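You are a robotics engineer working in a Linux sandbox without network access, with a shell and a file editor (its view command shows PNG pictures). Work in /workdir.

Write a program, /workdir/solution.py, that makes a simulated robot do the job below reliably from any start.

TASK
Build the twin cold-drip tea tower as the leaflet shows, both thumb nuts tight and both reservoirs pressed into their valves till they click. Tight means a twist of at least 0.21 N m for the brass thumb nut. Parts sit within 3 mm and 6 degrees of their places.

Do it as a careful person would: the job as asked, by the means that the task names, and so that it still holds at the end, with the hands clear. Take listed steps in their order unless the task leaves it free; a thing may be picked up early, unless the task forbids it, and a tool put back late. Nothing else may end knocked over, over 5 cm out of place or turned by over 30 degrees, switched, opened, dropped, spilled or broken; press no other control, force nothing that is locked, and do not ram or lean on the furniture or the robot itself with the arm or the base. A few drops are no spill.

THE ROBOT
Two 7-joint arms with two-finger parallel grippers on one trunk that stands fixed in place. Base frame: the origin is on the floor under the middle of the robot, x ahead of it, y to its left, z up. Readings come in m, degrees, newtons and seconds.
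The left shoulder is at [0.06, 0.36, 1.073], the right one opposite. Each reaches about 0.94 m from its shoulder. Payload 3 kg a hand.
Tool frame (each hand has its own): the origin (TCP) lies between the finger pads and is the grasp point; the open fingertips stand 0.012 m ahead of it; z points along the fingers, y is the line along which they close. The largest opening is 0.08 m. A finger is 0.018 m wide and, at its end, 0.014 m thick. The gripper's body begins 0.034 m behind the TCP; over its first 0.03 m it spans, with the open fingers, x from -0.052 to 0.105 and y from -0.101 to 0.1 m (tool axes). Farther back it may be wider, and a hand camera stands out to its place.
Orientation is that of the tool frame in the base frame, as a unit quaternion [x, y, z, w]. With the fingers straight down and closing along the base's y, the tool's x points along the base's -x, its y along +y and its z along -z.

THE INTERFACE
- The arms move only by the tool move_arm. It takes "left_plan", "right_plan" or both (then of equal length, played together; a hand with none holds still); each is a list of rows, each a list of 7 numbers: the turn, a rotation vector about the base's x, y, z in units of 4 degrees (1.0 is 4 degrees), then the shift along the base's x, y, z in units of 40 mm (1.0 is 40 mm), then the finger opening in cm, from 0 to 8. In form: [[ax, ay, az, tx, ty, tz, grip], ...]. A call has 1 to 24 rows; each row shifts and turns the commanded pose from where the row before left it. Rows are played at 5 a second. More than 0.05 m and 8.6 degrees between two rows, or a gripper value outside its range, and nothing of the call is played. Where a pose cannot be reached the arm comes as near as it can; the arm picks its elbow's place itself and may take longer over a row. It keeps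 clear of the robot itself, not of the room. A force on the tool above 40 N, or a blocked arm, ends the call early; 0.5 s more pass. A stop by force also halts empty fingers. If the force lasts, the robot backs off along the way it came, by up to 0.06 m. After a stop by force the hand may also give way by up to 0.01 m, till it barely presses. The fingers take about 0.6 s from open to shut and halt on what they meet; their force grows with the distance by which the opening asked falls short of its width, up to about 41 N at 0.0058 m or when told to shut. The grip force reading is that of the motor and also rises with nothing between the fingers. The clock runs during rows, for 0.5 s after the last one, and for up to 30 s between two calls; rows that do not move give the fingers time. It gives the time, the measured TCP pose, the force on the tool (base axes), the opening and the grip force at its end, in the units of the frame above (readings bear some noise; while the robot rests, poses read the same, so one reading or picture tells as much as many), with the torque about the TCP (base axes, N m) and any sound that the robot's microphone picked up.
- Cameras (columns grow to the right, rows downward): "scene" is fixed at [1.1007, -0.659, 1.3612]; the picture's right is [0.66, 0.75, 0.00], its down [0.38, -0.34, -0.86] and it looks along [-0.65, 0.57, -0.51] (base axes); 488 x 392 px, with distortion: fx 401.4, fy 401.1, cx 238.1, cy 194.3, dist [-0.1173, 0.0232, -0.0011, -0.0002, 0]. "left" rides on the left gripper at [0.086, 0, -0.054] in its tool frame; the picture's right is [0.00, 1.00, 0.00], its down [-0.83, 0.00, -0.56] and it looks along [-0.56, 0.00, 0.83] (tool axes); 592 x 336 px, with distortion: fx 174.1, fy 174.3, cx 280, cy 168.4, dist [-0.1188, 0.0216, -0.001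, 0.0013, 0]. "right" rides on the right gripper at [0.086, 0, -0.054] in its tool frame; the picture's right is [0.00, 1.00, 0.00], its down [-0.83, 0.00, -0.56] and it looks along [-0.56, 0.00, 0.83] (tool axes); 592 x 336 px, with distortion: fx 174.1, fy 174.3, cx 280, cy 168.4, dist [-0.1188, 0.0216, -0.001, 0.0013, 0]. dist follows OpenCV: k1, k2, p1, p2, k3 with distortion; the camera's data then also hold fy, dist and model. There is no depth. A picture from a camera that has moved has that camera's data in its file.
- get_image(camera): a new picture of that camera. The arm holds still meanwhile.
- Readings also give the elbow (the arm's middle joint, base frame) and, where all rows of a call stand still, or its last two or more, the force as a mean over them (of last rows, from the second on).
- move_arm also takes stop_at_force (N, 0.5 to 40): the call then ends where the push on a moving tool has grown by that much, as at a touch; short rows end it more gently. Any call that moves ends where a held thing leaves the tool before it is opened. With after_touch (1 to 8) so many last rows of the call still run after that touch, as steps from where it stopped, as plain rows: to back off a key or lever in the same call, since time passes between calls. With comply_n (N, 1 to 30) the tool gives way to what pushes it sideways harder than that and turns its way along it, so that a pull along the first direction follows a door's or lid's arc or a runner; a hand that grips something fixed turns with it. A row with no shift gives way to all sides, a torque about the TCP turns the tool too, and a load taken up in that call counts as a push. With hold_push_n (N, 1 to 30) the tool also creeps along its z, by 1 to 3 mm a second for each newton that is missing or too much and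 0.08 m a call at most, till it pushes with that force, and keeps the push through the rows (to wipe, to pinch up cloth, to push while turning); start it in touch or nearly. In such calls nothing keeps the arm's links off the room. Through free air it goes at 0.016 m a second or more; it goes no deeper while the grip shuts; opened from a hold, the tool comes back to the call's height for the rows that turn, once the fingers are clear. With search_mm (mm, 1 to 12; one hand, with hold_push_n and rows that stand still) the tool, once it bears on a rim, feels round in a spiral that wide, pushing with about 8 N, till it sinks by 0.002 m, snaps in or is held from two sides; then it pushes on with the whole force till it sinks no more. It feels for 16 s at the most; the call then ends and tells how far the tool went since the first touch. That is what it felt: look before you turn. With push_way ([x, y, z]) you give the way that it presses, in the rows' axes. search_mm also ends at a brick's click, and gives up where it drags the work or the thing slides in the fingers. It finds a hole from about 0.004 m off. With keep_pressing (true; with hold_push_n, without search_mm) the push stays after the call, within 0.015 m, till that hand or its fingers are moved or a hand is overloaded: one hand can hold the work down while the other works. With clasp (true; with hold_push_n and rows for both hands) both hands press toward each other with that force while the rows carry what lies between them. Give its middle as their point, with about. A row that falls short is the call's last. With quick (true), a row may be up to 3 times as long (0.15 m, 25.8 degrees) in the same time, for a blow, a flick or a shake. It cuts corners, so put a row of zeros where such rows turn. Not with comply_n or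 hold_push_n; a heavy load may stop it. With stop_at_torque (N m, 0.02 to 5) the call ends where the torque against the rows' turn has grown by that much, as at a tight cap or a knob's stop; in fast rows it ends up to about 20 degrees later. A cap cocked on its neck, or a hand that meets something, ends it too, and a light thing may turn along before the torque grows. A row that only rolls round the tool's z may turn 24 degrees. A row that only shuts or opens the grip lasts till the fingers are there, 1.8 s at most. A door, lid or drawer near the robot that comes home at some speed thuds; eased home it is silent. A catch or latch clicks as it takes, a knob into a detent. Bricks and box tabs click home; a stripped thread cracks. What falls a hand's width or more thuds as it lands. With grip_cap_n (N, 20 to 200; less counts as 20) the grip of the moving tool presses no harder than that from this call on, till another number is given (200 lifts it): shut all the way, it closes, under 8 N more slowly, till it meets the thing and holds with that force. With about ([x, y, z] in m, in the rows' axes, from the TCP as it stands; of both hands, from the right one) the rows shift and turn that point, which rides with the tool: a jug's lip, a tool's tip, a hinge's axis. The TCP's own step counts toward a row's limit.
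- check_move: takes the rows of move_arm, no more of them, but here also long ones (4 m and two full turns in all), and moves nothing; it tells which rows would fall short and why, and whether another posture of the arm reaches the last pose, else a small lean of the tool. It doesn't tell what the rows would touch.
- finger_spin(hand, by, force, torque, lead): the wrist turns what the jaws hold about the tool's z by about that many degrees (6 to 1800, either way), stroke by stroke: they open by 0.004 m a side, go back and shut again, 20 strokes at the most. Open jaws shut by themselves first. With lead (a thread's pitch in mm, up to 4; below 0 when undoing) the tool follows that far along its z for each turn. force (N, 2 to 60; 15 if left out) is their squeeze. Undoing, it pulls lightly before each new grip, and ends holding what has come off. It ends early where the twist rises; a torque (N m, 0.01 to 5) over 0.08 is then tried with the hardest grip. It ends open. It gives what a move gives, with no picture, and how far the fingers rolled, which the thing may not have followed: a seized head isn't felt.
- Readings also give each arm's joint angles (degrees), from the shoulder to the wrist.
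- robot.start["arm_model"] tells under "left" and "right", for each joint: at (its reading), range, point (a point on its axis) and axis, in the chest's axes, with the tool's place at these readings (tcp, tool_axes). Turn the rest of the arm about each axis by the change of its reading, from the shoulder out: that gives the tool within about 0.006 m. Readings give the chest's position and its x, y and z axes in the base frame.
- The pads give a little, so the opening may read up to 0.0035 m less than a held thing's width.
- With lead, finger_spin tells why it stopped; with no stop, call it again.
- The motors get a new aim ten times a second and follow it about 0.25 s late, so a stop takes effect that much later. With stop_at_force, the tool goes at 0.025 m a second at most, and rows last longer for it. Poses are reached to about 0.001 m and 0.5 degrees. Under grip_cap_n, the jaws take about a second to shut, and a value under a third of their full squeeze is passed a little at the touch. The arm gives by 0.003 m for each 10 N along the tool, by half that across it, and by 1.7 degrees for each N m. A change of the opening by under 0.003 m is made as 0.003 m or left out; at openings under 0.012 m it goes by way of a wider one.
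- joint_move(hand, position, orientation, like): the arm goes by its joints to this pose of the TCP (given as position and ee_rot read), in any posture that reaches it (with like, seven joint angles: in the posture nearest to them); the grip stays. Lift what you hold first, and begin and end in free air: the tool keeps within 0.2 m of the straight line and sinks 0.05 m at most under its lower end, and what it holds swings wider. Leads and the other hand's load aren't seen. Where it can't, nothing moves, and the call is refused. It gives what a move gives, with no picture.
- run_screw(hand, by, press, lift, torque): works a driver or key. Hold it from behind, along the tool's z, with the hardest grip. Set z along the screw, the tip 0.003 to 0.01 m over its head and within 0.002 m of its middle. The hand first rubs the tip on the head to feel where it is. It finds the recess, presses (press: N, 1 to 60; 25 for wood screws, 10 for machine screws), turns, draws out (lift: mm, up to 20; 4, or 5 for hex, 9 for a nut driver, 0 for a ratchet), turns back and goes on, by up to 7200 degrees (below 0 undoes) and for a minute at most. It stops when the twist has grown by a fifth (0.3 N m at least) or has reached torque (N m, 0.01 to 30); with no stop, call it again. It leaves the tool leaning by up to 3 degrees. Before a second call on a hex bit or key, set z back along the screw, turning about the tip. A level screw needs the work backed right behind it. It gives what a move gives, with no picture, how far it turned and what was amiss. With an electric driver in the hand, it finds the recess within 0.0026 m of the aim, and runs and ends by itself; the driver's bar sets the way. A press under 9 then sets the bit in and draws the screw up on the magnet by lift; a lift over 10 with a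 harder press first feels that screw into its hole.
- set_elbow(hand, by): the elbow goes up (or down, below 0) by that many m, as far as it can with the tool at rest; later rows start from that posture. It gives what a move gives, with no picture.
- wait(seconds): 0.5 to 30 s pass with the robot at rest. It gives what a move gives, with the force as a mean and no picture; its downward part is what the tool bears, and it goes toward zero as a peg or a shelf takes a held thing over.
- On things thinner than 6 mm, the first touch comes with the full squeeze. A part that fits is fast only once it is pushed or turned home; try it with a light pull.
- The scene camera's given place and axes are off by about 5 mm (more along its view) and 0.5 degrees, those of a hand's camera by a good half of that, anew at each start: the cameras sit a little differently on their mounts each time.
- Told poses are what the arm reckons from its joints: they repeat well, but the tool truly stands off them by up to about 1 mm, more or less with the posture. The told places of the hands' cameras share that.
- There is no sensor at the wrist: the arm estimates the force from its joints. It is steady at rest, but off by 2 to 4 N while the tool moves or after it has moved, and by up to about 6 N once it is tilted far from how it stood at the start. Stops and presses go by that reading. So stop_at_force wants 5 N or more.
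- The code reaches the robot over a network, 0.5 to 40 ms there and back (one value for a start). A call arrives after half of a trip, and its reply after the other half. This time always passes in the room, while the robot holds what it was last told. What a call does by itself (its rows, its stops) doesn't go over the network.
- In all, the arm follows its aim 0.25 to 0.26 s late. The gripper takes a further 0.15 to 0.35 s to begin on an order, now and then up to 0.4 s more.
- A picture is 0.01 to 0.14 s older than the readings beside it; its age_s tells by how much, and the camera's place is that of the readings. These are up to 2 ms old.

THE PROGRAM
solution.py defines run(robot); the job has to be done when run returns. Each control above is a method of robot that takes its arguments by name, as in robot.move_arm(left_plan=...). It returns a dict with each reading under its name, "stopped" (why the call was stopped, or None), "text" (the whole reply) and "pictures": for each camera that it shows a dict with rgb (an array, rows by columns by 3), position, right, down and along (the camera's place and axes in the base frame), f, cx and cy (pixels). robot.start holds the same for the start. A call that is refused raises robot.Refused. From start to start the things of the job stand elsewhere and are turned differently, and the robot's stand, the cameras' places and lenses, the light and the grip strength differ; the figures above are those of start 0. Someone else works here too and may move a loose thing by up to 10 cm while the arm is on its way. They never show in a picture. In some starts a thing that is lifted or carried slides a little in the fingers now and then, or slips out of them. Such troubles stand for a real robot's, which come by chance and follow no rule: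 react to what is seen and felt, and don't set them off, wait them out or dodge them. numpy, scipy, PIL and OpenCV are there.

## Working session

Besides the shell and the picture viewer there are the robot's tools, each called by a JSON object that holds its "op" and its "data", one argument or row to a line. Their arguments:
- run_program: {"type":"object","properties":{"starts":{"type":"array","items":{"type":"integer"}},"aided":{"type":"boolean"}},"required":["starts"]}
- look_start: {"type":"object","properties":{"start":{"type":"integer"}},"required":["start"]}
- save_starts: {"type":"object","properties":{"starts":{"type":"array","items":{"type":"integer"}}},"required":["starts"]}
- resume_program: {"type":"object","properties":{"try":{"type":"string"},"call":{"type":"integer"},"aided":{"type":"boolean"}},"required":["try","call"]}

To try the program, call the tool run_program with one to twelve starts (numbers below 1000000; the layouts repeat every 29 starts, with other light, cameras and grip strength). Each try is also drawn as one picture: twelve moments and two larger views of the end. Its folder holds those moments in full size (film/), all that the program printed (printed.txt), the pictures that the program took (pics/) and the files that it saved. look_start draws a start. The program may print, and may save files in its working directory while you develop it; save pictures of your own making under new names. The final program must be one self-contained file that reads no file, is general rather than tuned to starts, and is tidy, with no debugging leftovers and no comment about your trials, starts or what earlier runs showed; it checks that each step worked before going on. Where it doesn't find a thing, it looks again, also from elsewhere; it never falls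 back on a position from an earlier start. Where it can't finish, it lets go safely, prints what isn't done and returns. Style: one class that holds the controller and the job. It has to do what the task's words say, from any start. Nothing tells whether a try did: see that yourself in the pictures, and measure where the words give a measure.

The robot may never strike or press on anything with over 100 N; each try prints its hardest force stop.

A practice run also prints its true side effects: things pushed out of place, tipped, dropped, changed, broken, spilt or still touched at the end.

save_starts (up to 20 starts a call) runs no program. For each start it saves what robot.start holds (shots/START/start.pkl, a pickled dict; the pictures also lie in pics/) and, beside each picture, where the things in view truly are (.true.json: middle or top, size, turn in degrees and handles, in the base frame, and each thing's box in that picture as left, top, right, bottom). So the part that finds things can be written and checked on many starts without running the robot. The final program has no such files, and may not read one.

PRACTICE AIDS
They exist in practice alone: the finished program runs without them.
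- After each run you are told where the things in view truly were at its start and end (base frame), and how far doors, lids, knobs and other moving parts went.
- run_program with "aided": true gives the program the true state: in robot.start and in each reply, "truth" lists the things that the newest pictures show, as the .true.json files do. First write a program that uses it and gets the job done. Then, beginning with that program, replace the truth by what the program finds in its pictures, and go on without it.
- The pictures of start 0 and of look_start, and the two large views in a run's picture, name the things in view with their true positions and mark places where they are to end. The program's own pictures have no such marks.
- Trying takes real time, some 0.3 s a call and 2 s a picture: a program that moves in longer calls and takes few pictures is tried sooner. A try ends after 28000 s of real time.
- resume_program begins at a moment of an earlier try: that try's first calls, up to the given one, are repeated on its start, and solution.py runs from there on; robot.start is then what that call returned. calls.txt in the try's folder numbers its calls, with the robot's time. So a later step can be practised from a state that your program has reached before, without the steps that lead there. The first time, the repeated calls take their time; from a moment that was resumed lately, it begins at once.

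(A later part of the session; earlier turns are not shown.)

```bash
cd /workdir; sed -n 1,300p src/d_job.py
```

```text
    # ------------------------------------------------------------------ surveying

    def sweep(self):
        """Pictures of the whole table from both hands; each new sweep looks from a little elsewhere."""
        for arm in self.arms.values():
            if self.sweeps:
                self.park(arm)
        ahead, apart = ((0.0, 0.165), (0.04, 0.19), (-0.02, 0.15))[self.sweeps % 3]
        self.sweeps += 1
        views = []
        for x, tilt in ((0.37, 24), (0.44, 0), (0.55, 0), (0.66, 0), (0.77, 0)):
            plans, angles = {}, np.array([0.0, tilt, 0.0])
            for hand, arm in self.arms.items():
                arm.opening, arm.parked = 0.08, False
                place = (x + ahead, apart * arm.side - 0.005, max(1.06, self.travel_height(arm, angles)))
                plans[hand] = self.rows(arm, self.within_reach(arm, place, angles), angles)
            if self.play(plans, 3):
                raise Setback(f"looking round ended early ({self.reading['stopped']})")
            views += [self.look(arm) for arm in self.arms.values()]
        return views

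    def calibrate(self, views):
        """Finds the tower's base, and from views all round it, how each camera really sits on its hand."""
        model = KINDS["base"]
        self.tower = self.candidates("base", views, 1)[0][1]
        for hand, arm in self.arms.items():
            own = [view for view in views if view.hand == hand]
            arm.mount = Record(p=CAMERA_PLACE.copy(), R=CAMERA_AXES.copy())
            for yaw, tilt, back in ((45, -15, 0.05), (90, 0, 0.04), (135, 25, -0.09), (180, 0, 0.09)):
                yaw = -arm.side * yaw
                place = np.r_[self.tower.p[:2], 1.08] - back * placed(UP, yaw).R[:, 0]
                self.travel(arm, place, np.array([yaw, tilt, 0.0]))
                own.append(self.look(arm))
            pose = self.fit(model.outline[:4], own, self.tower, [0.02, 0.02, 0.0005, 0.05, 0.05, 5],
                            search=shifts(0.012, 0.012, 0, 0.002), calibrate=[0.002] * 3 + [0.2] * 3)
            pose = self.fit(model.outline, own, pose, [0.02, 0.02, 0.0007, 0.1, 0.1, 5],
                            calibrate=[0.003] * 3 + [0.35] * 3)
            if pose.quality < 0.55:
                raise Setback("the tower's base was not found")
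            self.tower = placed([*pose.p[:2], BASE_TOP], heading(pose))

    def locate(self, kind, views, guess, reach, solids=()):
        """Fits a part that stands or lies near guess."""
        search, spread = shifts(reach, reach, 0, 0.001), [0.01, 0.01, 0.001, 0.1, 0.1, 0.1]
        if kind == "shelf":
            search = np.vstack([shifts(reach, reach, 0, 0.002) + np.eye(6)[2] * (top - guess.p[2])
                                for top in (KINDS[kind].top, TABLE + KINDS[kind].solids[0][2])])
            spread = [0.01, 0.01, 0.01, 0.3, 0.3, 3]
        elif fallen(guess):
            lever = guess.R[:, 2] * KINDS[kind].solids[-1][2] / 2
            search = shifts(reach, reach, 0, 0.002, np.outer([-5, 0, 5], UP), lever)
            spread = [0.01, 0.01, 0.002, 2, 2, 8]
        return self.fit(outline_of(kind, guess), views, guess, spread, solids, search)

    def nearest_views(self, views, point, count):
        showing = [view for view in views
                   if self.sample(view.free, self.project(view, point[None]), cv2.INTER_NEAREST).all()]
        return sorted(showing, key=lambda view: np.linalg.norm(
            self.camera(view).p - 0.08 * view.R[:, 0] - point))[:count]

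    def survey(self):
        """Finds the tower and all parts that are still to be fitted."""
        views = self.sweep()
        if self.leaflet is None:
            self.calibrate(views)
            guess = self.candidates("leaflet", views, 1)[0][1]
            self.leaflet = self.fit(KINDS["leaflet"].outline, views, guess, [0.05, 0.01, 0.001, 0.5, 0.1, 3],
                                    search=shifts(0.02, 0.01, 0, 0.002))
        else:
            self.find_tower(views, [pose for _, pose in self.candidates("base", views, 3)])
        for view in views:
            self.hide_tower(view)
        for seat in self.seats:
            seat.filled &= not seat.doubted
        self.loose = [part for kind in dict.fromkeys(seat.kind for seat in self.seats if not seat.filled)
                      for part in self.find_parts(kind, views)]
        for seat in self.seats:
            if seat.doubted:
                self.settle_doubt(seat)
        if self.work_area is None:
            self.work_area = cv2.convexHull(np.float32([part.pose.p[:2] + (x, 0) for part in self.loose for x in (0, 0.2)]))
            self.note_holders()

    def settle_doubt(self, seat):
        """A part that was not seen in its seat counts as fitted unless it clearly shows on the table."""
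        weakest = min((part for part in self.loose if part.kind == seat.kind), key=lambda part: part.quality)
        seat.doubted, seat.filled = False, bool(weakest.quality < 0.55)
        if seat.filled:
            self.loose = [part for part in self.loose if part is not weakest]
        else:
            seat.askew = None

    def hide_tower(self, view):
        """Leaves the parts already on the tower out of a picture."""
        around = np.arange(16) * np.pi / 8
        for seat in self.seats:
            for x, y, c, s, hx, hy, radius, *heights, _ in self.solids_of(seat.kind, self.seat_pose(seat)) * seat.filled:
                rim = np.sign(np.cos(around + 0.1)) * hx + 1j * np.sign(np.sin(around + 0.1)) * hy
                rim = x + 1j * y + (c + 1j * s) * (rim + radius * np.exp(1j * around))
                points = np.vstack([np.c_[rim.real, rim.imag, np.full(16, z)] for z in heights])
                cv2.fillConvexPoly(view.free, cv2.convexHull(np.round(self.project(view, points)).astype(np.int32)), 0)

    def find_parts(self, kind, views):
        """As many parts of this kind as are still needed: those that fit best in colour and outline."""
        taken = [column(self.tower.p, 1, 0, (0.135, 0.055), heading(self.tower)),
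                 column(self.leaflet.p + self.leaflet.R[:, 1] * 0.2, 1, 0, (1, 0.2), heading(self.leaflet))]
        known = [part for part in self.loose if part.kind == kind]
        scored = []
        for colour, guess in self.candidates(kind, views, 6, taken, [part.pose for part in known]):
            pose = self.locate(kind, self.nearest_views(views, guess.p, 4), guess, 0.008)
            misses = sum(name == kind and np.linalg.norm(place - pose.p) < 0.01 for name, place in self.misses)
            scored.append((colour * pose.quality ** 2 / 2 ** misses, pose))
        parts = []
        for _, pose in sorted(scored, key=lambda pair: -pair[0]):
            if all(np.hypot(*(pose.p - other.pose.p)[:2]) > 0.015 for other in parts):
                detours = sum(part.detours for part in known if np.linalg.norm(part.pose.p - pose.p) < 0.01)
                parts.append(Record(kind=kind, pose=settled(pose), quality=pose.quality, detours=detours, weighed=-1))
        return parts[:sum(seat.kind == kind and not seat.filled for seat in self.seats)]

    def note_holders(self):
        """Notes the blocks in which the valves and brew glasses stand, the reservoirs' rings and the shelves' rests."""
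        places = {kind: [part.pose.p for part in self.loose if part.kind == kind] for kind in KINDS}
        self.holes = [Record(p=place - KINDS[kind].solids[0][2] * UP, radius=KINDS[kind].solids[1][0])
                      for kind in IN_HOLDERS for place in places[kind]]
        self.holders = [column(place, 0.757, 0.031) for place in places["reservoir"]]
        self.holders += [column(part.pose.p, 0.752, 0, (0.09, 0.05), heading(part.pose))
                         for part in self.loose if part.kind == "shelf" and part.pose.p[2] > 0.761]
        for glass in places["brew glass"]:
            valve = min(places["valve"], key=lambda place: abs(np.hypot(*(place - glass)[:2]) - 0.09))
            yaw = np.degrees(np.arctan2(*(valve - glass)[1::-1]))
            self.holders.append(column((valve + glass) / 2, 0.777, 0, (0.0725, 0.025), yaw))

    # ------------------------------------------------------------------ taking and setting down

    def feel(self, arm, rows, force):
        """Plays the rows under a force guard; tells whether a touch ended them early."""
        stopped = self.play({arm.hand: rows}, stop_at_force=force)
        if stopped and "force on the tool" not in stopped:
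            self.check(arm, stopped)
        return bool(stopped)

    def lower(self, arm, height, step, force=6):
        """Goes straight down (or up) to this height; tells whether a touch ended the move early."""
        return self.feel(arm, self.rows(arm, [*arm.p[:2], height], step=step), force)

    def is_there(self, part, view, solids):
        """False where the picture shows the part's place well, and the part is not in it."""
        pose = self.fit(outline_of(part.kind, part.pose), [view], part.pose, [0.001] * 3 + [0.1, 0.1, 0.3], solids)
        return pose.shown < 25 or pose.quality > 0.3

    def approach(self, plan, solids):
        """Looks at the part from close by and brings the open fingers down around it."""
        arm, part, views = plan.arm, plan.part, []
        yaw, first = plan.take_yaw, heading(part.pose)
        arm.opening = plan.grasp.opening
        position, angles = self.tool_pose(part.kind, part.pose, plan.grasp, yaw, True)
        for lift, reach in ((0.14, 0.01), (0.04, 0.004)):
            place = self.within_reach(arm, position + lift * UP, angles)
            (self.descend if views else self.travel)(arm, place, angles)
            views.append(self.look(arm))
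            pose = self.locate(part.kind, views, part.pose, reach, solids)
            found = Record(kind=part.kind, pose=settled(pose))
            if pose.quality < 0.3 or not self.is_there(found, views[-1], solids):
                self.misses.append((part.kind, part.pose.p))
                raise Setback(f"the {part.kind} is not where it was")
            part.pose = found.pose
            turned = (heading(part.pose) - first + 180) % 360 - 180
            position, angles = self.tool_pose(part.kind, part.pose, plan.grasp, yaw + turned, True)
        self.go(arm, position + 0.03 * UP, angles)
        if self.lower(arm, position[2], 0.005) and arm.p[2] > position[2] + 0.003:
            self.check(arm, f"it met something on its way to the {part.kind}")
        if not self.is_there(part, self.look(arm), solids):
            raise Setback(f"the {part.kind} is not between the fingers")

    def take(self, plan):
        """Grips a loose part and lifts it clear of its place."""
        self.grip(plan, self.tower_solids() + self.loose_solids(plan.part))
        self.lift(plan.arm, 0.035)

    def grip(self, plan, solids):
        """Closes the fingers on the part and measures how it sits between them."""
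        arm, part = plan.arm, plan.part
        self.approach(plan, solids)
        width = self.set_fingers(arm, 0)
        if abs(width - KINDS[part.kind].width) > 0.004:
            self.set_fingers(arm, plan.grasp.opening)
            self.misses.append((part.kind, part.pose.p))
            raise Setback(f"the fingers closed on {width * 1000:.0f} mm instead of a {part.kind}")
        view, outline = self.look(arm), outline_of(part.kind, part.pose)
        axes = placed(UP, arm.angles[0], lean_toward(part.pose, arm.angles[0])).R
        grip = Record(p=(part.pose.p - view.p) @ view.R * (1, 0, 1), R=view.R.T @ axes)
        unsteady = part.kind == "shelf" or fallen(part.pose)
        spread = [0.002, 0.002, 0.002, 2, 1, 1] if unsteady else [0.0007, 0.001, 0.0005, 0.2, 0.2, 0.2]
        grip = self.fit(outline, [self.in_tool(view)], grip, spread)
        arm.held = Record(kind=part.kind, part=part, yaw=plan.take_yaw, grip=grip,
                          imprint=self.imprint(self.in_tool(view), outline, grip))
        self.loose = [other for other in self.loose if other is not part]

    def lift(self, arm, height):
        if self.lower(arm, arm.p[2] + height, 0.005, 15):
            raise Setback(f"the {arm.held.kind} is stuck in its place")
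        self.check_hold(arm)

    @staticmethod
    def in_tool(view):
        """The same picture, with the tool's frame for the room's."""
        return Record(**{**vars(view), "p": np.zeros(3), "R": np.eye(3), "load": []})

    def check_hold(self, arm):
        if abs(self.reading[arm.hand + "_grip_width"] - KINDS[arm.held.kind].width) > 0.004:
            self.lose(arm)

    def check_grip(self, arm, view):
        """Makes sure that the part is still held, and follows it where it has slid between the fingers."""
        self.check_hold(arm)
        held, views = arm.held, [self.in_tool(view)]
        if held.kind == "shelf":
            held.grip = self.follow_shelf(held.grip, views)
        else:
            still = self.fit(held.imprint, views, held.grip, [1e-4] * 3 + [0.05] * 3)
            slid = self.fit(held.imprint, views, held.grip, [0.005, 0.0002, 0.005, 0.1, 8, 0.1], (),
                            shifts(0.006, 0, 0.01, 0.001, np.outer(range(-14, 15), (0, 1, 0))))
            if slid.support > 1.15 * still.support + 3:
                held.grip = slid
        view.load = self.solids_of(held.kind, carried(view, held.grip))

    def follow_shelf(self, grip, views):
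        """How a shelf now sits in the fingers: it may have swung about them, or settled square to their pads."""
        outline, spread = KINDS["shelf"].outline, [0.005, 0.002, 0.005, 2, 8, 1]
        squaring = turn(np.cross(grip.R[:, 1], (0, 1, 0)))
        fits = [self.fit(outline, views, grip, [1e-4] * 3 + [0.05] * 3), self.fit(outline, views, grip, spread)]
        for guess in (grip, Record(p=squaring @ grip.p * (1, 0, 1), R=squaring @ grip.R)):
            for middle in range(-24, 25, 12):
                swung = turn([0, np.radians(middle), 0])
                start = Record(p=swung @ guess.p, R=swung @ guess.R)
                search = shifts(0.006, 0, 0.01, 0.002, np.outer(range(-6, 7), (0, 1, 0)), start.p)
                fits.append(self.fit(outline, views, start, spread, (), search))
        return max(fits, key=lambda pose: pose.support * pose.quality ** 2
                   * np.exp(-Rotation.from_matrix(pose.R @ grip.R.T).magnitude()))

    @staticmethod
    def holding_pose(arm, goal, yaw, lift=0.0):
        """The tool's pose that brings the held part to goal, or lift above it, at about this yaw."""
        grip = arm.held.grip
        level = angles_of(placed(UP, 0, lean_toward(goal, yaw)).R @ grip.R.T, 0)
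        angles = np.array([yaw, *level[1:]])
        if arm.held.kind == "shelf" or fallen(goal):
            angles[0] += (heading(goal) + level[0] - yaw + 90) % 180 - 90
        return goal.p + UP * lift - attitude(angles) @ grip.p, angles

    def thread(self, arm, goal, yaw, ledge):
        """Works a shelf past a ledge on both rods by small circles and swings as it sinks."""
        thickness = KINDS["shelf"].solids[0][2]
        above = ledge + thickness + 0.0015 - goal.p[2]
        for radius in (0.0013, 0.0018, 0.001, 0.0024, 0.0015):
            self.feel(arm, self.rows(arm, *self.holding_pose(arm, goal, yaw, above), step=0.002), 12)
            rows = []
            for k in range(1, 25):
                along, aside = radius * (k < 24) * np.array([np.cos(k * np.pi / 4), np.sin(k * np.pi / 4)])
                swing = aside * (8 < k <= 16)
                pose = placed(goal.p + goal.R @ (along, aside - swing, 0), heading(goal) + np.degrees(swing / ROD_X))
                rows += self.rows(arm, *self.holding_pose(arm, pose, yaw, above - 0.0075 * k / 24))
            self.feel(arm, rows, 11)
            view = self.look(arm)
            self.check_grip(arm, view)
            shelf = carried(view, arm.held.grip)
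            if shelf.p[2] - thickness + ROD_X * abs(shelf.R[2, 0]) < ledge - 0.0025:
                self.feel(arm, self.rows(arm, *self.holding_pose(arm, goal, yaw, shelf.p[2] - goal.p[2])), 12)
                return
        raise Setback("the shelf does not pass onto the rods")

    def insert(self, arm, goal, yaw, entry):
        """Lowers the held part until it rests at goal; where it bears on a rim, it feels for the hole.

        entry is the rim's height above goal. Returns goal as the feeling has corrected it.
        """
        kind, margin = arm.held.kind, 0.0035
        for _ in range(5):
            home = self.holding_pose(arm, goal, yaw)[0][2]
            touched = self.lower(arm, max(arm.p[2] - 0.024, home - 0.012), 0.001)
            if not touched and arm.p[2] > home + 0.016:
                touched = self.lower(arm, home + 0.006, 0.004, 8)
            touched = touched or self.lower(arm, home - 0.012, 0.001)
            self.check_hold(arm)
            if not touched:
                raise Setback(f"the {kind} found nothing to rest on")
            if arm.p[2] < home + margin:
                return goal
            before, margin = carried(self.look(arm), arm.held.grip), np.clip(0.4 * entry, margin, 0.01)
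            self.play({arm.hand: []}, 2, hold_push_n=7, search_mm=3, push_way=[0, 0, -1])
            view = self.look(arm)
            self.check_grip(arm, view)
            after = carried(view, arm.held.grip)
            if after.p[2] < before.p[2] - 0.0025 and not fallen(goal):
                foot = after.p - after.R[:, 2] * KINDS[kind].solids[-1][2]
                goal = placed([*foot[:2], goal.p[2]], heading(goal))
            position, angles = self.holding_pose(arm, goal, yaw)
            self.go(arm, [*position[:2], arm.p[2] + 0.001], angles)
        raise Setback(f"the {kind} does not go in")
```

```bash
cd /workdir; sed -n 300,540p src/d_job.py; cat src/z_dev.py
```

```text
    def release(self, arm, kind):
        arm.held = None
        self.set_fingers(arm, KINDS[kind].width + 0.01)
        self.go(arm, arm.p + 0.03 * UP, step=0.01)

    def set_down(self, arm, spot, yaw):
        """Sets the held part down on the table or into a holder."""
        part, solids = arm.held.part, KINDS[arm.held.kind].solids
        neck = solids[-1][2] - solids[0][2] if part.kind in IN_HOLDERS and not fallen(spot) else 0.0
        self.travel(arm, *self.holding_pose(arm, spot, yaw, neck + 0.025))
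        self.check_grip(arm, self.look(arm))
        self.go(arm, *self.holding_pose(arm, spot, yaw, neck + 0.006), step=0.01, rest=2)
        part.pose = self.insert(arm, spot, yaw, neck)
        self.loose.append(part)
        self.release(arm, part.kind)

    # ------------------------------------------------------------------ fitting parts

    def find_tower(self, views, guesses=()):
        """Finds the tower near its last place, or else near one of the guesses."""
        outline = list(KINDS["base"].outline)
        for seat in self.seats:
            if seat.filled:
                top = KINDS[seat.kind].outline[:4 if seat.kind == "shelf" else 1]
                outline += moved(top, seat.x, seat.top - BASE_TOP)
        last, fits = self.tower, []
        for self.tower in (last, *guesses):
            fits.append(self.fit(outline, views, self.tower, [0.01, 0.01, 0.0007, 0.05, 0.05, 2],
                                 self.tower_solids(), shifts(0.008, 0.008, 0, 0.001)))
        self.tower, pose = last, max(fits, key=lambda fit: fit.quality)
        if pose.quality < 0.35:
            raise Setback("the tower is not where it was")
        self.tower = placed([*pose.p[:2], BASE_TOP], heading(pose))

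    def aim(self, seat, views):
        """Where the part will come to rest, measured on the very part or rod that is to guide it."""
        goal, under = self.seat_pose(seat), None
        if seat.guide == "base":
            return goal
        if seat.guide in ("rod", "rods"):
            places = (0.0,) if seat.guide == "rod" else (-ROD_X, ROD_X)
            outline = [element for x in places
                       for element in (flanks(-0.06, -0.002, 0.0039, x), ring(0, 0.003, x, "far"))]
            guess = placed([*goal.p[:2], ROD_TOP], heading(goal))
        else:
            under = [other for other in self.seats
                     if other.filled and other.kind == seat.guide and other.x in (0, seat.x)][-1]
            outline, guess = KINDS[under.kind].outline, self.seat_pose(under)
        lengthy = seat.guide in ("rods", "shelf")
        pose = self.fit(outline, views, guess, [0.002, 0.002, 0.001, 0.1, 0.1, 0.5 if lengthy else 0.01],
                        self.tower_solids([under]))
        offset = (goal.p - guess.p) @ guess.R
        return placed([*(pose.p + pose.R @ (offset * (1, 1, 0)))[:2], seat.top + seat.short], heading(pose))

    def view_seat(self, arm, seat, angles):
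        """Pictures of the seat from places where the held part does not hide it."""
        goal, views = self.seat_pose(seat), []
        height, eye = self.travel_height(arm, angles), attitude(angles) @ CAMERA_PLACE
        drop = height + eye[2] - seat.top + KINDS[seat.kind].solids[-1][2]
        back = 0.02 + drop * np.tan(np.radians(max(0, -angles[1])))
        spots = {"rod": [(0, 0.05), (0, -0.05)],
                 "rods": [(-ROD_X, 0.08), (ROD_X, 0.08), (ROD_X, -0.08), (-ROD_X, -0.08)]}.get(seat.guide, [(0, 0)])
        for along, aside in spots:
            place = goal.p + placed(UP, angles[0]).R @ [along - back - abs(aside) / 3, aside, 0] - eye
            self.travel(arm, self.within_reach(arm, [*place[:2], height], angles), angles)
            views.append(self.look(arm))
            if arm.held:
                self.check_grip(arm, views[-1])
        return views

    def fit_in(self, arm, seat, yaw):
        """Carries the held part to its seat, lowers it home, lets go and looks how it sits."""
        views = self.view_seat(arm, seat, self.holding_pose(arm, self.seat_pose(seat), yaw)[1])
        self.find_tower(views)
        goal, above = self.aim(seat, views), seat.entry - seat.short
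        self.travel(arm, *self.holding_pose(arm, goal, yaw, above + 0.025))
        for lift in (0.006, 0.003):
            views.append(self.look(arm))
            self.check_grip(arm, views[-1])
            goal = self.aim(seat, views)
            self.go(arm, *self.holding_pose(arm, goal, yaw, above + lift), step=0.01, rest=3)
        if seat.kind == "shelf":
            for ledge in (ROD_TOP, ROD_STEP):
                self.thread(arm, goal, yaw, ledge)
        self.heard = []
        goal = self.insert(arm, goal, yaw, above)
        seat.filled, seat.askew, seat.doubted = True, None, False
        if seat.kind == "reservoir":
            self.press(arm, seat)
        self.release(arm, seat.kind)
        self.go(arm, arm.p + 0.03 * UP, rest=3)
        self.inspect(arm, seat, goal)

    def inspect(self, arm, seat, goal):
        """Looks at the part just fitted, and notes it where it stands beside its seat or is not to be seen."""
        outline, views = KINDS[seat.kind].outline, [self.look(arm)]
        spread = [0.001, 0.001, 0.001, 0.1, 0.1, 1 if seat.kind == "shelf" else 0.1]
        seated = self.fit(outline, views, goal, spread, self.tower_solids([seat]))
        if seated.quality > 0.45 and abs(seated.p[2] - goal.p[2]) < 0.003:
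            return
        views += self.view_seat(arm, seat, arm.angles)
        self.find_tower(views)
        goal, solids = self.seat_pose(seat), self.tower_solids([seat])
        goal.p[2] += seat.short
        seated = self.fit(outline, views, goal, spread, solids)
        pose = self.fit(outline, views, goal, [0.01] * 3 + spread[3:], solids, shifts(0.01, 0.01, 0.01, 0.002))
        if pose.quality > max(0.55, 1.6 * seated.quality) and np.linalg.norm(pose.p - goal.p) > 0.004:
            seat.askew = placed(pose.p, heading(pose))
        elif seated.quality < 0.2:
            seat.doubted = True
            raise Setback(f"the {seat.kind} is not to be seen in its seat")

    def plan_regrip(self, seat, pose, grasps=None):
        """A plan to grip the part that was put into this seat and has this pose, and what else is on the tower."""
        seat.filled, part = False, Record(kind=seat.kind, pose=pose, detours=0, weighed=-1)
        plan = self.plan([part], [self.seat_pose(seat)], grasps=grasps and self.grasps(part, False)[:grasps])
        solids, seat.filled = self.tower_solids(), True
        if plan.gap < 0:
            raise Setback(f"the {seat.kind} on the tower cannot be reached")
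        return plan, solids

    def refit(self, seat):
        """Lifts a part that stands beside its seat and fits it again."""
        plan, solids = self.plan_regrip(seat, seat.askew)
        self.grip(plan, solids)
        seat.filled, seat.doubted = False, True
        self.lift(plan.arm, seat.entry + 0.01)
        self.fit_in(plan.arm, seat, plan.put_yaw)

    def press(self, arm, seat):
        """Presses a reservoir into its valve until the click is heard."""
        for force in (30, 36):
            if not seat.fast:
                self.lower(arm, arm.p[2] - 0.02, 0.001, force)
                seat.fast = any("snap" in sound or "click" in sound for sound in self.heard)

    def nudge(self, arm):
        """Turns the hand a little the way that tightens, and returns the twist then felt."""
        self.go(arm, angles=arm.angles - (1.5, 0, 0), rest=1)
        return self.reading[arm.hand + "_moment"][2]

    def twist_borne(self, arm):
        """Twists the nut on in small steps with the hardest grip, and returns the twist that it bears."""
        idle, twists = np.mean([self.nudge(arm) for _ in range(5)]), []
        self.set_fingers(arm, 0)
        while len(twists) < 16 and (len(twists) < 4 or np.mean(twists[-4:]) < TWIST):
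            twists.append(self.nudge(arm) - idle)
        self.set_fingers(arm, KINDS["nut"].width + 0.01)
        return np.mean(twists[-4:])

    def tighten(self, arm, seat):
        """Runs the nut between the fingers down its thread until it is tight."""
        for _ in range(6):
            height = arm.p[2]
            self.note(self.robot.finger_spin(hand=arm.hand, by=1800, force=25, torque=TWIST, lead=PITCH))
            stopped, arm.opening = self.reading["stopped"], self.reading[arm.hand + "_grip_width"]
            self.resync(arm)
            self.look(arm)
            seat.short = max(0.0, seat.short - height + arm.p[2])
            if stopped or height - arm.p[2] < 0.001:
                seat.fast = self.twist_borne(arm) > LEAST_TWIST
            if seat.fast or arm.p[2] < seat.top - 0.004:
                return

    def fasten(self, seat):
        """Grips a nut from straight above and tightens it, or grips a reservoir again and presses it home."""
        pose = self.seat_pose(seat)
        pose.p[2] += seat.short
        plan, solids = self.plan_regrip(seat, pose, 1)
        self.approach(plan, solids)
        if seat.kind == "nut":
            self.tighten(plan.arm, seat)
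        else:
            self.set_fingers(plan.arm, 0)
            self.press(plan.arm, seat)
        self.release(plan.arm, seat.kind)

    # ------------------------------------------------------------------ the job

    def next_move(self):
        """Does the next thing that the leaflet asks for. Returns False when nothing is left to do."""
        for seat in self.seats:
            if seat.filled and (seat.askew or not seat.fast) and seat.tries < 3:
                seat.tries += 1
                (self.refit if seat.askew else self.fasten)(seat)
                return True
        seats = self.open_seats()
        if not seats:
            return False
        plan = self.next_plan(seats)
        self.take(plan)
        if plan.spot:
            plan.part.detours += 1
            self.set_down(plan.arm, plan.spot, plan.put_yaw)
        else:
            self.fit_in(plan.arm, seats[plan.goal], plan.put_yaw)
        return True

    def free_hands(self):
        """Puts a held part back where it came from, or at least down on something, and lifts both hands clear."""
        for arm in self.arms.values():
            if arm.held:
                try:
                    self.lower(arm, arm.p[2] + 0.03, 0.005, 15)
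                    self.check_hold(arm)
                    self.set_down(arm, arm.held.part.pose, arm.held.yaw)
                except Setback as setback:
                    print(f"While putting it back: {setback}.")
            if arm.held:
                self.lower(arm, TABLE + 0.014, 0.003)
                self.release(arm, arm.held.kind)
            self.rise(arm, self.travel_height(arm, arm.angles))

    def build(self):
        setbacks, surveyed, working = [], False, True
        while working:
            try:
                if not surveyed:
                    self.free_hands()
                    self.survey()
                    surveyed = True
                working = self.next_move()
            except (Setback, self.robot.Refused) as setback:
                print(f"Setback: {setback}.")
                setbacks.append(sum(seat.filled for seat in self.seats))
                surveyed, working = False, setbacks.count(setbacks[-1]) < MAX_SETBACKS
                for arm in self.arms.values():
                    self.resync(arm)
        try:
            self.free_hands()
            for arm in self.arms.values():
                self.park(arm)
        except (Setback, self.robot.Refused) as setback:
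            print(f"The arms are not parked: {setback}.")
        undone = [f"a {seat.kind} is not {'home' if seat.filled else 'fitted'}"
                  for seat in self.seats if seat.askew or not (seat.filled and seat.fast)]
        print(f"Not done: {'; '.join(undone)}." if undone else "The tower is built.")


import pickle, time, base64, zlib, traceback, sys
np.set_printoptions(precision=2,suppress=True,linewidth=200)
NAMES={'beaker':'glass beaker','shelf':'tower shelf','brew glass':'amber brew glass','filter':'white filter','spacer':'brass spacer','nut':'brass thumb nut','valve':'black drip valve','reservoir':'blue reservoir','lid':'wooden lid'}
class Proxy:
    def __init__(s,r,n): s.r=r;s.n=n;s.start=r.start;s.Refused=r.Refused;s.calls=[];s.pic=None;s.truth=None;s.hard=None
    def __getattr__(s,name):
        f=getattr(s.r,name)
        def g(**k):
            res=f(**k);s.n+=1
            if name=='get_image': s.pic=res['pictures'][k['camera']];s.truth=res.get('truth')
            else:
                s.calls.append((s.n,name,k,{a:b for a,b in res.items() if a not in('pictures','text','truth')}))
                extra=[l for l in res['text'].split('\n') if not l.startswith(('t:','left','right','chest','truth','stops so far')) and not(l.startswith('hardest press') and l==getattr(s,'hard',None))]
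                s.hard=([l for l in extra if l.startswith('hardest press')]+[s.hard])[0]
                if extra and not(len(extra)==1 and res['stopped'] and 'as much as was asked' in res['stopped']): print('   #%d %s:'%(s.n,name),' | '.join(extra)[:400])
            return res
        return g
def ang(R): return Rotation.from_matrix(R).as_rotvec(degrees=True)
def middle(kind,pose): return pose.p-pose.R[:,2]*KINDS[kind].solids[-1][2]/2
class Dev(TeaTower):
    def __init__(s,robot,state=None):
        st=pickle.loads(zlib.decompress(base64.b64decode(state))) if state else None
        s.log=[];s.views={};s.t0=time.time();s.said={}
        robot=Proxy(robot,st['n'] if st else 0)
        super().__init__(robot)if not st else None
        if st:
            s.robot=robot;s.reading={**st['reading'],**robot.start};s.__dict__.update(st['vars'])
    def snap(s,tag):
        v={k:x for k,x in vars(s).items() if k not in('robot','reading','log','views','t0','survey')}
        pickle.dump(dict(n=s.robot.n,vars=v,reading={k:x for k,x in s.reading.items() if k not in('pictures','truth')},tag=tag),open('state_%03d.pkl'%s.robot.n,'wb'))
    def make_view(s,hand,picture,gap):
        v=super().make_view(hand,picture,gap);v.id=s.robot.n
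        s.views[v.id]=(hand,{k:x for k,x in picture.items() if k!='rgb'},gap,s.robot.truth)
        return v
    def look(s,arm):
        p,a=arm.p.copy(),np.array(arm.angles,float);v=super().look(arm)
        s.log.append(dict(what='look',id=v.id,by=sys._getframe(1).f_code.co_name,sent=(p,a),got=(v.p,arm.angles),held=arm.held and pickle.loads(pickle.dumps(arm.held)),elbow=s.reading[arm.hand+'_elbow'],joints=s.reading[arm.hand+'_joint angles'],
            loose=pickle.loads(pickle.dumps(s.loose)),seats=pickle.loads(pickle.dumps(s.seats)),tower=s.tower,mount=pickle.loads(pickle.dumps(arm.mount))))
        for t in s.robot.truth or []:
            kind=[k for k in NAMES if NAMES[k]==t['name']]
            if not kind or s.work_area is None: continue
            kind=kind[0];known=[middle(kind,p.pose) for p in s.loose if p.kind==kind]+[middle(kind,s.seat_pose(x)) for x in s.seats if x.kind==kind and x.filled]+[middle(kind,carried(v,arm.held.grip)) for _ in [0] if arm.held and arm.held.kind==kind]
            d=min([np.linalg.norm(k-t['centre']) for k in known],default=1)
            key=(kind,*np.round(np.array(t['centre'])*200))
            if (d>0.011 or t['tilt']>4) and key not in s.said and not(kind=='nut' and t['centre'][2]>0.97):
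                s.said[key]=1;print('  !TRUTH #%d'%v.id,kind,t['centre'],'tilt',t['tilt'],'off %.0f'%(d*1e3))
        return v
    def check_grip(s,arm,view):
        g=arm.held.grip;super().check_grip(arm,view);h=arm.held;w=carried(view,h.grip);m=middle(h.kind,w)
        T=[t for t in s.robot.truth or [] if t['name']==NAMES[h.kind]]
        t=min(T,key=lambda t:np.linalg.norm(m-t['centre'])) if T else None
        ch=np.linalg.norm(g.p-h.grip.p)>5e-4 or np.linalg.norm(ang(g.R@h.grip.R.T))>1
        print('   %s #%d'%('!SLID' if ch else 'grip',view.id),(h.grip.p*1e3).round(1),'tilt %.1f'%np.degrees(np.arccos(min(1,w.R[2,2]))),'w%.1f'%(1e3*s.reading[arm.hand+'_grip_width']),*(('true-belief',((t['centre']-m)@view.R*1e3).round(1),'tilt',t['tilt']) if t else ()))
    def fit(s,outline,views,guess,spread,solids=(),search=None,calibrate=None):
        mounts={h:Record(p=a.mount.p.copy(),R=a.mount.R.copy()) for h,a in s.arms.items()}
        r=super().fit(outline,views,guess,spread,solids,search,calibrate)
        by=sys._getframe(1).f_code.co_name
        if by=='locate': by=sys._getframe(2).f_code.co_name+'.locate'
        if not by.startswith(('<list','find_parts.','follow_shelf')) and views:
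            s.log.append(dict(what='fit',by=by,outline=outline,views=[(v.id,v.p,v.R,v.load) for v in views],guess=Record(p=guess.p,R=guess.R),spread=spread,solids=solids,search=search,calibrate=calibrate,result=r,mounts=mounts))
            print('     %-12s #%d'%(by,views[-1].id),'p',(r.p*1000).round(1),'d',((r.p-guess.p)*1000).round(1),ang(r.R@guess.R.T).round(2),'q%.2f n%d'%(r.quality,r.support))
        return r
    def lower(s,arm,height,step,force=6,**k):
        z=arm.p[2];r=super().lower(arm,height,step,force,**k)
        print('   lower #%d %.1f->%.1f at %.1f %s'%(s.robot.n,z*1e3,height*1e3,s.told_position(arm)[2]*1e3,'TOUCH' if r else ''),'F',s.reading[arm.hand+'_wrist_force'],'M',s.reading[arm.hand+'_moment'],*(['w%.1f'%(1e3*s.reading[arm.hand+'_grip_width'])]))
        return r
    def set_fingers(s,arm,o,*a,**k):
        w=super().set_fingers(arm,o,*a,**k);print('   fingers %.1f -> %.1f gf %s'%(o*1e3,w*1e3,s.reading[arm.hand+'_grasp_force']));return w
    def survey(s,*a):
        super().survey(*a)
        print('SURVEY #%d tower'%s.robot.n,(s.tower.p*1000).round(1),round(heading(s.tower),2),' '.join('%s%s(%.0f,%.0f|%.2f)'%(p.kind[:4],'~'*int(fallen(p.pose)),*p.pose.p[:2]*1000,p.quality) for p in s.loose))
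        for h,a in s.arms.items(): print(' mount',h,(a.mount.p-CAMERA_PLACE)*1000,ang(a.mount.R@CAMERA_AXES.T))
    def next_move(s):
        s.snap(('step',))
        if sum(x.filled for x in s.seats)>=STOP: return False
        return super().next_move()
    def approach(s,P,*a):
        g=P.grasp;print('TAKE #%d t%.0f real%.0f'%(s.robot.n,s.reading['t'],time.time()-s.t0),P.part.kind,P.arm.hand,(P.part.pose.p*1000).round(),'tilt',g.tilt,'along %.0f aside %.0f'%(g.along*1e3,g.aside*1e3),'roll',g.roll,'yaws %.0f %.0f'%(P.take_yaw,P.put_yaw),'gap %.1f'%(P.gap*1000),'spot %s'%(P.spot.p*1e3).round() if P.spot else '')
        return super().approach(P,*a)
    def insert(s,arm,goal,yaw,e):
        print('   home %.1f'%(1e3*s.holding_pose(arm,goal,yaw)[0][2]));g=super().insert(arm,goal,yaw,e)
        if g is not goal: print('   !goal moved',(g.p-goal.p)*1e3)
        return g
    def feel(s,arm,rows,force):
        r=super().feel(arm,rows,force)
        if sys._getframe(1).f_code.co_name=='thread': print('   thread #%d rows %d z %.1f %s'%(s.robot.n,len(rows),s.told_position(arm)[2]*1e3,'TOUCH' if r else ''),'F',s.reading[arm.hand+'_wrist_force'],'M',s.reading[arm.hand+'_moment'])
        return r
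    def inspect(s,arm,seat,goal):
        super().inspect(arm,seat,goal)
        if seat.askew: print('   !ASKEW',seat.askew.p*1e3)
    def untwist(s,arm):
        j=s.reading[arm.hand+'_joint angles'];n=s.robot.n;super().untwist(arm)
        if s.robot.n>n: print('   untwist #%d'%s.robot.n,arm.hand,j,'->',s.reading[arm.hand+'_joint angles'],s.reading[arm.hand+'_elbow'])
    def fit_in(s,arm,seat,yaw):
        s.snap(('fit_in',arm.hand,[i for i,x in enumerate(s.seats) if x is seat][0],yaw));print(' FIT #%d'%s.robot.n,seat.kind,seat.x);return super().fit_in(arm,seat,yaw)
    def free_hands(s):
        s.snap(('setback',));return super().free_hands()
    def twist_borne(s,arm):
        n=len(s.robot.calls);r=super().twist_borne(arm);print('  TWIST %.2f'%r,[c[3][arm.hand+'_moment'][2] for c in s.robot.calls[n:]]);return r
    def descend(s,arm,p,a):
        n=s.robot.n;t=s.reading['t'];super().descend(arm,p,a)
        if s.robot.n>n+1: print('   guarded descent #%d %.1fs'%(s.robot.n,s.reading['t']-t))
    def tighten(s,arm,seat):
        if SKIP: seat.fast=True;return
        super().tighten(arm,seat);print('  NUT short %.1f z %.1f'%(seat.short*1e3,arm.p[2]*1e3),seat.fast)
def run(robot):
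    d=Dev(robot,STATE)
    try:
        tag=pickle.loads(zlib.decompress(base64.b64decode(STATE)))['tag'] if STATE else ('setback',)
        if 'experiment' in globals(): experiment(d,tag)
        else:
            if tag[0]=='fit_in': d.fit_in(d.arms[tag[1]],d.seats[tag[2]],tag[3])
            if tag[0]!='setback':
                sv=d.survey
                def once(): d.survey=sv
                d.survey=once
            d.build()
    except Exception: traceback.print_exc(file=sys.stdout)
    print('END #%d t%.0f real%.0f'%(d.robot.n,d.reading['t'],time.time()-d.t0),'filled',sum(x.filled for x in d.seats))
    pickle.dump(dict(log=d.log,views=d.views,calls=d.robot.calls),open('log.pkl','wb'))
```

```bash
cd /workdir; cat an.py off.py t_det.py t_fall.py vw.py build.py; cat ex_topple.py; ls runs/023_start63 | head -30; ls runs/023_start37 | head -30
```

```text
from off import *
import off,json,os
from vw import mont,hs,vs
class U(pickle.Unpickler):
    def find_class(s,m,n):
        return getattr(off,n) if m.startswith('<') else super().find_class(m,n)
def rundir(run): return glob.glob(f'/workdir/runs/{run}*')[0]
def load(run):
    L=U(open(rundir(run)+'/log.pkl','rb')).load();L['dir']=rundir(run);L['s']=new();return L
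def picfile(L,i):
    if 'files' not in L:
        L['files']={}
        J=[(f,np.array(json.load(open(f))['position'])) for f in sorted(glob.glob(L['dir']+'/pics/*.json')) if not f.endswith('true.json') and not os.path.basename(f).startswith('000')]
        k=0
        for j in sorted(L['views']):
            while np.abs(J[k][1]-L['views'][j][1]['position']).max()>1e-4 or L['views'][j][0] not in J[k][0]: k+=1
            L['files'][j]=J[k][0][:-5]+'.png';k+=1
    return L['files'][i]
def raw(L,i): return cv2.imread(picfile(L,i))
def view(L,i):
    h,p,gap,_=L['views'][i];v=L['s'].make_view(h,{**p,'rgb':raw(L,i)[...,::-1]},gap);v.id=i;return v
def views_of(L,f):
    for h,m in f['mounts'].items(): L['s'].arms[h].mount=Record(p=m.p.copy(),R=m.R.copy())
    V=[]
    for i,p,R,ld in f['views']:
        v=view(L,i);v.p,v.R,v.load=p,R,ld;V.append(v)
    return V
def fits(L,by=None,i=None): return [f for f in L['log'] if f['what']=='fit' and (by is None or f['by'].startswith(by)) and (i is None or f['views'][-1][0]==i)]
def show(L,f,size=400,only=None):
    V=views_of(L,f)
    return [overlay(L['s'],v,f['outline'],f['result'],f['solids'],size=size) for v in (V if only is None else V[-only:])]
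import sys,time,types,pickle,glob
import numpy as np, cv2
np.set_printoptions(precision=2,suppress=True,linewidth=200)
src=open('/workdir/src/a_head.py').read()+''.join(open(f).read() for f in sorted(glob.glob('/workdir/src/[b-y]_*.py')))
exec(compile(src,'see','exec'))
def new():
    return TeaTower(Record(start=pickle.load(open('/workdir/shots/0/start.pkl','rb'))))
def mnt(s,h): m=s.arms[h].mount; return np.r_[(m.p-CAMERA_PLACE)*1000,Rotation.from_matrix(m.R@CAMERA_AXES.T).as_rotvec(degrees=True)]
def square(r,step):
    return shifts(r,r,0,step)
def overlay(s,view,outline,pose,solids=(),scale=4,pad=14,size=None):
    t=s.visible_outline(view,outline,pose,solids); px=s.project(view,t.local@pose.R.T+pose.p)
    im=view.image[...,::-1].astype(np.uint8).copy(); im[view.free==0]//=2
    if len(px)==0: return im[:50,:50]
    lo=np.maximum(px.min(0)-pad,0).astype(int);hi=(px.max(0)+pad).astype(int)
    if size: scale=size/(hi-lo).max()
    im=cv2.resize(im[lo[1]:hi[1],lo[0]:hi[0]],None,fx=scale,fy=scale,interpolation=cv2.INTER_CUBIC)
    for u in (px-lo+.5)*scale-.5: cv2.circle(im,tuple(np.round(u).astype(int)),0 if scale<3 else 1,(0,255,0),-1)
    return im
from off import *
from data import *
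from truth import truth
from vw import hs,vs
names={'beaker':'glass beaker','shelf':'tower shelf','brew glass':'amber brew glass','filter':'white filter','spacer':'brass spacer','nut':'brass thumb nut','valve':'black drip valve','reservoir':'blue reservoir','lid':'wooden lid','base':'tower base'}
OUT={}
for st in map(int,sys.argv[1:]):
    t0=time.time();s=new();L=survey(st);V=[s.make_view(l['cam'],l['pic'],0.08) for l in L if l['tag'] in('sur','cal')]
    S=V[:sum(l['tag']=='sur' for l in L)]
    T=truth(st)
    def err(k,p):
        d=[np.linalg.norm(p.p[:2]-t['centre'][:2]) for t in T if t['name']==names.get(k)]
        return min(d)*1000 if d else -1
    c=s.candidates('base',S,1)[0]
    B={}
    for h in HANDS:
        W=[v for v in V if v.hand==h]
        b=s.fit(KINDS['base'].outline[:4],W,c[1],[.02,.02,.0005,.05,.05,5],search=square(.012,.002),calibrate=[.002]*3+[.2]*3)
        B[h]=b=s.fit(KINDS['base'].outline,W,b,[.02,.02,.0007,.1,.1,5],calibrate=[.003]*3+[.35]*3)
    s.arms['left'].mount.p+=FINGERS_DOWN@((B['right'].p-B['left'].p)*[1,1,0])
    sol=[column(b.p,1,0,(.135,.055),heading(b))];OUT[st]={'base':[b]}
    line=''
    for k in KINDS:
        if k=='base':continue
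        out=[]
        for sc,p in s.candidates(k,S,1 if k=='leaflet' else 6,sol):
            near=sorted(V,key=lambda v:np.linalg.norm(s.camera(v).p-p.p-v.R[:,0]*0.08))
            near=[v for v in near if s.sample(v.free,s.project(v,p.p[None]),0)[0,0]][:4]
            if k=='leaflet': f=s.fit(KINDS[k].outline,V,p,[.05,.01,.001,.5,.1,3],search=square(.01,.002)*[2,1,1,1,1,1])
            elif k=='shelf': f=s.fit(KINDS[k].outline,near,p,[.01,.01,.01,.1,.1,3],search=np.vstack([square(.008,.002)-np.eye(6)[2]*z for z in(0,.012)]))
            else: f=s.fit(KINDS[k].outline,near,p,[.01,.01,.001,.1,.1,.1],search=square(.008,.001))
            out.append((sc,f))
        out.sort(key=lambda o:-o[0]*o[1].quality**2)
        if k!='leaflet':
            for i in range(len(out)-1,0,-1):
                if any(np.linalg.norm(out[i][1].p-o[1].p)<0.015 for o in out[:i]): del out[i]
        OUT[st][k]=[o[1] for o in out[:2]]
        if k=='leaflet':
            f=out[0][1];sol.append(column(f.p+f.R[:,1]*0.2,1,0,(1,.2),heading(f)));pass
        else:
            e=[err(k,o[1])-err('base',b) for o in out[:2]]
            line+=' %s %d/%d q%d/%d%s'%(k[:4],*[100*o[0]*o[1].quality**2 for o in out[1:3]],100*min(o[1].quality for o in out[:2]),100*max(o[1].quality for o in out[2:]),' BAD%d'%max(e) if (min(e) if k=='nut' and 0 else max(e))>4 and k!='nut' else '')
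    print(st,line,flush=True)
    pickle.dump(OUT[st],open(f'v/det{st}.pkl','wb'))
from t_plan import *
rng=np.random.default_rng(int(sys.argv[1]))
def lay(s,part):
    lean,h=FALLEN[part.kind];L=KINDS[part.kind].solids[-1][2];ob=s.obstacles(part)
    for _ in range(1000):
        yaw=rng.uniform(-180,180);c=np.r_[part.pose.p[:2]+rng.normal(0,0.05,2),TABLE]
        pose=placed(c+placed(UP,yaw).R@(L/2,0,h),yaw,lean)
        pts=np.array([pose.p-pose.R[:,2]*t for t in np.linspace(0.01,L-.01,5)]);pts[:,2]=0.745
        if distances(pts,ob).min()>max(x[0] for x in KINDS[part.kind].solids) and c[1]>-0.26 and c[0]>0.25: part.pose=pose;return
for _ in range(int(sys.argv[2])):
    st=rng.integers(29);s=setup(st);kind=rng.choice(list(FALLEN)+['beaker','brew glass']);step=[x.step for x in s.seats if x.kind==kind][0]
    for x in s.seats: x.filled=x.step<step
    s.loose=[p for p in s.loose if any(x.kind==p.kind and not x.filled for x in s.seats)]
    for p in s.loose: p.weighed=99
    two=[p for p in s.loose if p.kind==kind];k=rng.integers(2);part=two[k];s.loose=[p for p in s.loose if p is not two[1-k]];s.open_seats()[rng.integers(2)].filled=True
    lay(s,part);line='L%d %s at %s yaw %.0f:'%(st,kind,(part.pose.p[:2]*1e3).round(),heading(part.pose));t0=time.time()
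    for _ in range(4):
        try: P=s.next_plan(s.open_seats())
        except Setback as e: line+=' FAIL room %.0f'%(1e3*s.room_to_take(part));break
        line+=' [%s %s t%d g%.0f -> %s]'%(P.part.kind[:4],P.arm.hand[0],P.grasp.tilt,P.gap*1e3,'seat' if P.spot is None else '%s %s'%((P.spot.p[:2]*1e3).round(),'bed %.0f'%heading(P.spot) if fallen(P.spot) else 'up'))
        if P.spot is None: break
        P.part.pose=P.spot;P.part.detours+=1
    print(line,'T%.0f'%(time.time()-t0),flush=True)
import pickle, cv2, numpy as np, glob, json, sys
def load(run):
    return pickle.load(open(glob.glob(f'/workdir/runs/{run}*')[0]+'/log.pkl','rb'))
def bgr(p): return np.ascontiguousarray(p['rgb'][:,:,::-1])
def mont(ims,cols,name='/workdir/v/a.png',scale=1):
    ims=[cv2.resize(i,None,fx=scale,fy=scale,interpolation=cv2.INTER_CUBIC) if scale!=1 else i for i in ims]
    H=max(i.shape[0] for i in ims);W=max(i.shape[1] for i in ims)
    ims=[cv2.copyMakeBorder(i,0,H-i.shape[0],0,W-i.shape[1],0) for i in ims]
    while len(ims)%cols: ims.append(np.zeros_like(ims[0]))
    cv2.imwrite(name,np.vstack([np.hstack(ims[i:i+cols]) for i in range(0,len(ims),cols)]))
def proj(p,X):
    X=np.asarray(X,float); d=X-p['position']
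    x=d@p['right'];y=d@p['down'];z=d@p['along']
    x=x/z;y=y/z;k1,k2,p1,p2,k3=p['dist'];r2=x*x+y*y;k=1+k1*r2+k2*r2*r2+k3*r2**3
    xd=x*k+2*p1*x*y+p2*(r2+2*x*x);yd=y*k+p1*(r2+2*y*y)+2*p2*x*y
    return np.stack([p['f']*xd+p['cx'],p['fy']*yd+p['cy']],-1)
def plane(p,o,u,v,ur,vr,res):
    a=np.arange(ur[0],ur[1],res);b=np.arange(vr[1],vr[0],-res)
    X=np.asarray(o)+a[None,:,None]*np.asarray(u)+b[:,None,None]*np.asarray(v)
    uv=proj(p,X).astype(np.float32)
    return cv2.remap(bgr(p),uv[...,0],uv[...,1],cv2.INTER_CUBIC)
def side(p,xy,zr,hw=0.04,res=0.0002,grid=0.01):
    d=np.r_[np.asarray(xy)-p['position'][:2],0];d/=np.linalg.norm(d);u=np.cross(d,[0,0,1])
    im=plane(p,[xy[0],xy[1],0],u,[0,0,1],(-hw,hw),zr,res)
    for z in np.arange(np.ceil(zr[0]/grid)*grid,zr[1],grid):
        y=int(round((zr[1]-z)/res)); cv2.line(im,(0,y),(12,y),(0,255,0),1); cv2.putText(im,f'{z*1000:.0f}',(14,y+4),0,0.4,(0,255,0),1)
    for a in np.arange(-hw,hw,grid):
        x=int(round((a+hw)/res)); cv2.line(im,(x,0),(x,10),(0,255,0),1)
    return im
def og(p,z,xr,yr,res=0.0005):
    im=plane(p,[0,0,z],[1,0,0],[0,1,0],xr,yr,res)
    for x in np.arange(np.ceil(xr[0]/.02)*.02,xr[1],.02):
        c=int(round((x-xr[0])/res)); cv2.line(im,(c,0),(c,8),(0,255,0)); cv2.putText(im,f'{x*1000:.0f}',(c-10,20),0,0.35,(0,255,0))
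    for y in np.arange(np.ceil(yr[0]/.02)*.02,yr[1],.02):
        c=int(round((yr[1]-y)/res)); cv2.line(im,(0,c),(8,c),(0,255,0)); cv2.putText(im,f'{y*1000:.0f}',(10,c+4),0,0.35,(0,255,0))
    return im
def hs(ims):
    H=max(i.shape[0] for i in ims); return np.hstack([cv2.copyMakeBorder(i,0,H-i.shape[0],0,2,0) for i in ims])
def vs(ims):
    W=max(i.shape[1] for i in ims); return np.vstack([cv2.copyMakeBorder(i,0,2,0,W-i.shape[1],0) for i in ims])
import sys,glob,zlib,base64
src=open('/workdir/src/a_head.py').read()+''.join(open(f).read() for f in sorted(glob.glob('/workdir/src/[b-y]_*.py')))
if sys.argv[1:2]==['final']:
    src=src.rstrip()+'\n\n\ndef run(robot):\n    TeaTower(robot).build()\n'
else:
    st=[a for a in sys.argv[1:] if a.endswith('.pkl')];ex=[a for a in sys.argv[1:] if a.endswith('.py')]
    src+='\nSTOP=99;SKIP=0\n'+''.join(a+'\n' for a in sys.argv[1:] if '=' in a)
    src+='\nSTATE=%r\n'%(base64.b64encode(zlib.compress(open(st[0],'rb').read())) if st else None)+open('/workdir/src/z_dev.py').read()+''.join(open(e).read() for e in ex)
compile(src,'s','exec');open('/workdir/solution.py','w').write(src)

def topple(d,kind,rng):
    parts=[p for p in d.loose if p.kind==kind and not fallen(p.pose)]
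    lean=62 if kind in('beaker','filter') else 48
    r,_,length=KINDS[kind].solids[-1];beds=[]
    for place in d.clearings(parts[0])[:6]:
        for yaw in rng.uniform(0,360,4):
            b=placed(place,yaw,lean);low=min(s[8] for s in d.solids_of(kind,b))
            b.p=b.p+UP*(TABLE+0.003-low)+placed(UP,yaw).R[:,0]*length*0.3;beds.append(b)
    P=d.plan(parts,beds,grasps=d.grasps(parts[0],False))
    if P.gap<0.002: print('cannot topple',kind,P.gap);return
    P.spot=beds[P.goal];d.take(P);arm=P.arm
    d.travel(arm,*d.holding_pose(arm,P.spot,P.put_yaw,0.03));d.check_grip(arm,d.look(arm))
    d.go(arm,*d.holding_pose(arm,P.spot,P.put_yaw),step=0.01,rest=2)
    arm.held=None;d.set_fingers(arm,0.08 if KINDS[kind].width>.03 else .05);d.go(arm,arm.p+0.04*UP,step=0.01)
    P.part.pose=placed([*P.spot.p[:2],TABLE+FALLEN[kind][1]],heading(P.spot),FALLEN[kind][0]);d.loose.append(P.part)
def experiment(d,tag):
    d.survey();seed=int(d.tower.p[0]*1e4);rng=np.random.default_rng(seed)
    first=abs(d.tower.p[0]-0.555)<0.004
    for kind in (['beaker','spacer','valve','brew glass'] if first else ['reservoir','filter','brew glass','spacer']):
        try: topple(d,kind,rng)
        except Setback as e: print('Setback',e);d.free_hands();d.survey()
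    d.snap(('setback',))
    for _ in range(2): d.sweep()
    print('TRUTH',[(t['name'],t['centre'],t['tilt']) for t in d.robot.truth])
calls.txt
film
film.png
log.pkl
pics
printed.txt
solution.py
state_091.pkl
calls.txt
film
film.png
log.pkl
pics
printed.txt
solution.py
state_118.pkl
```

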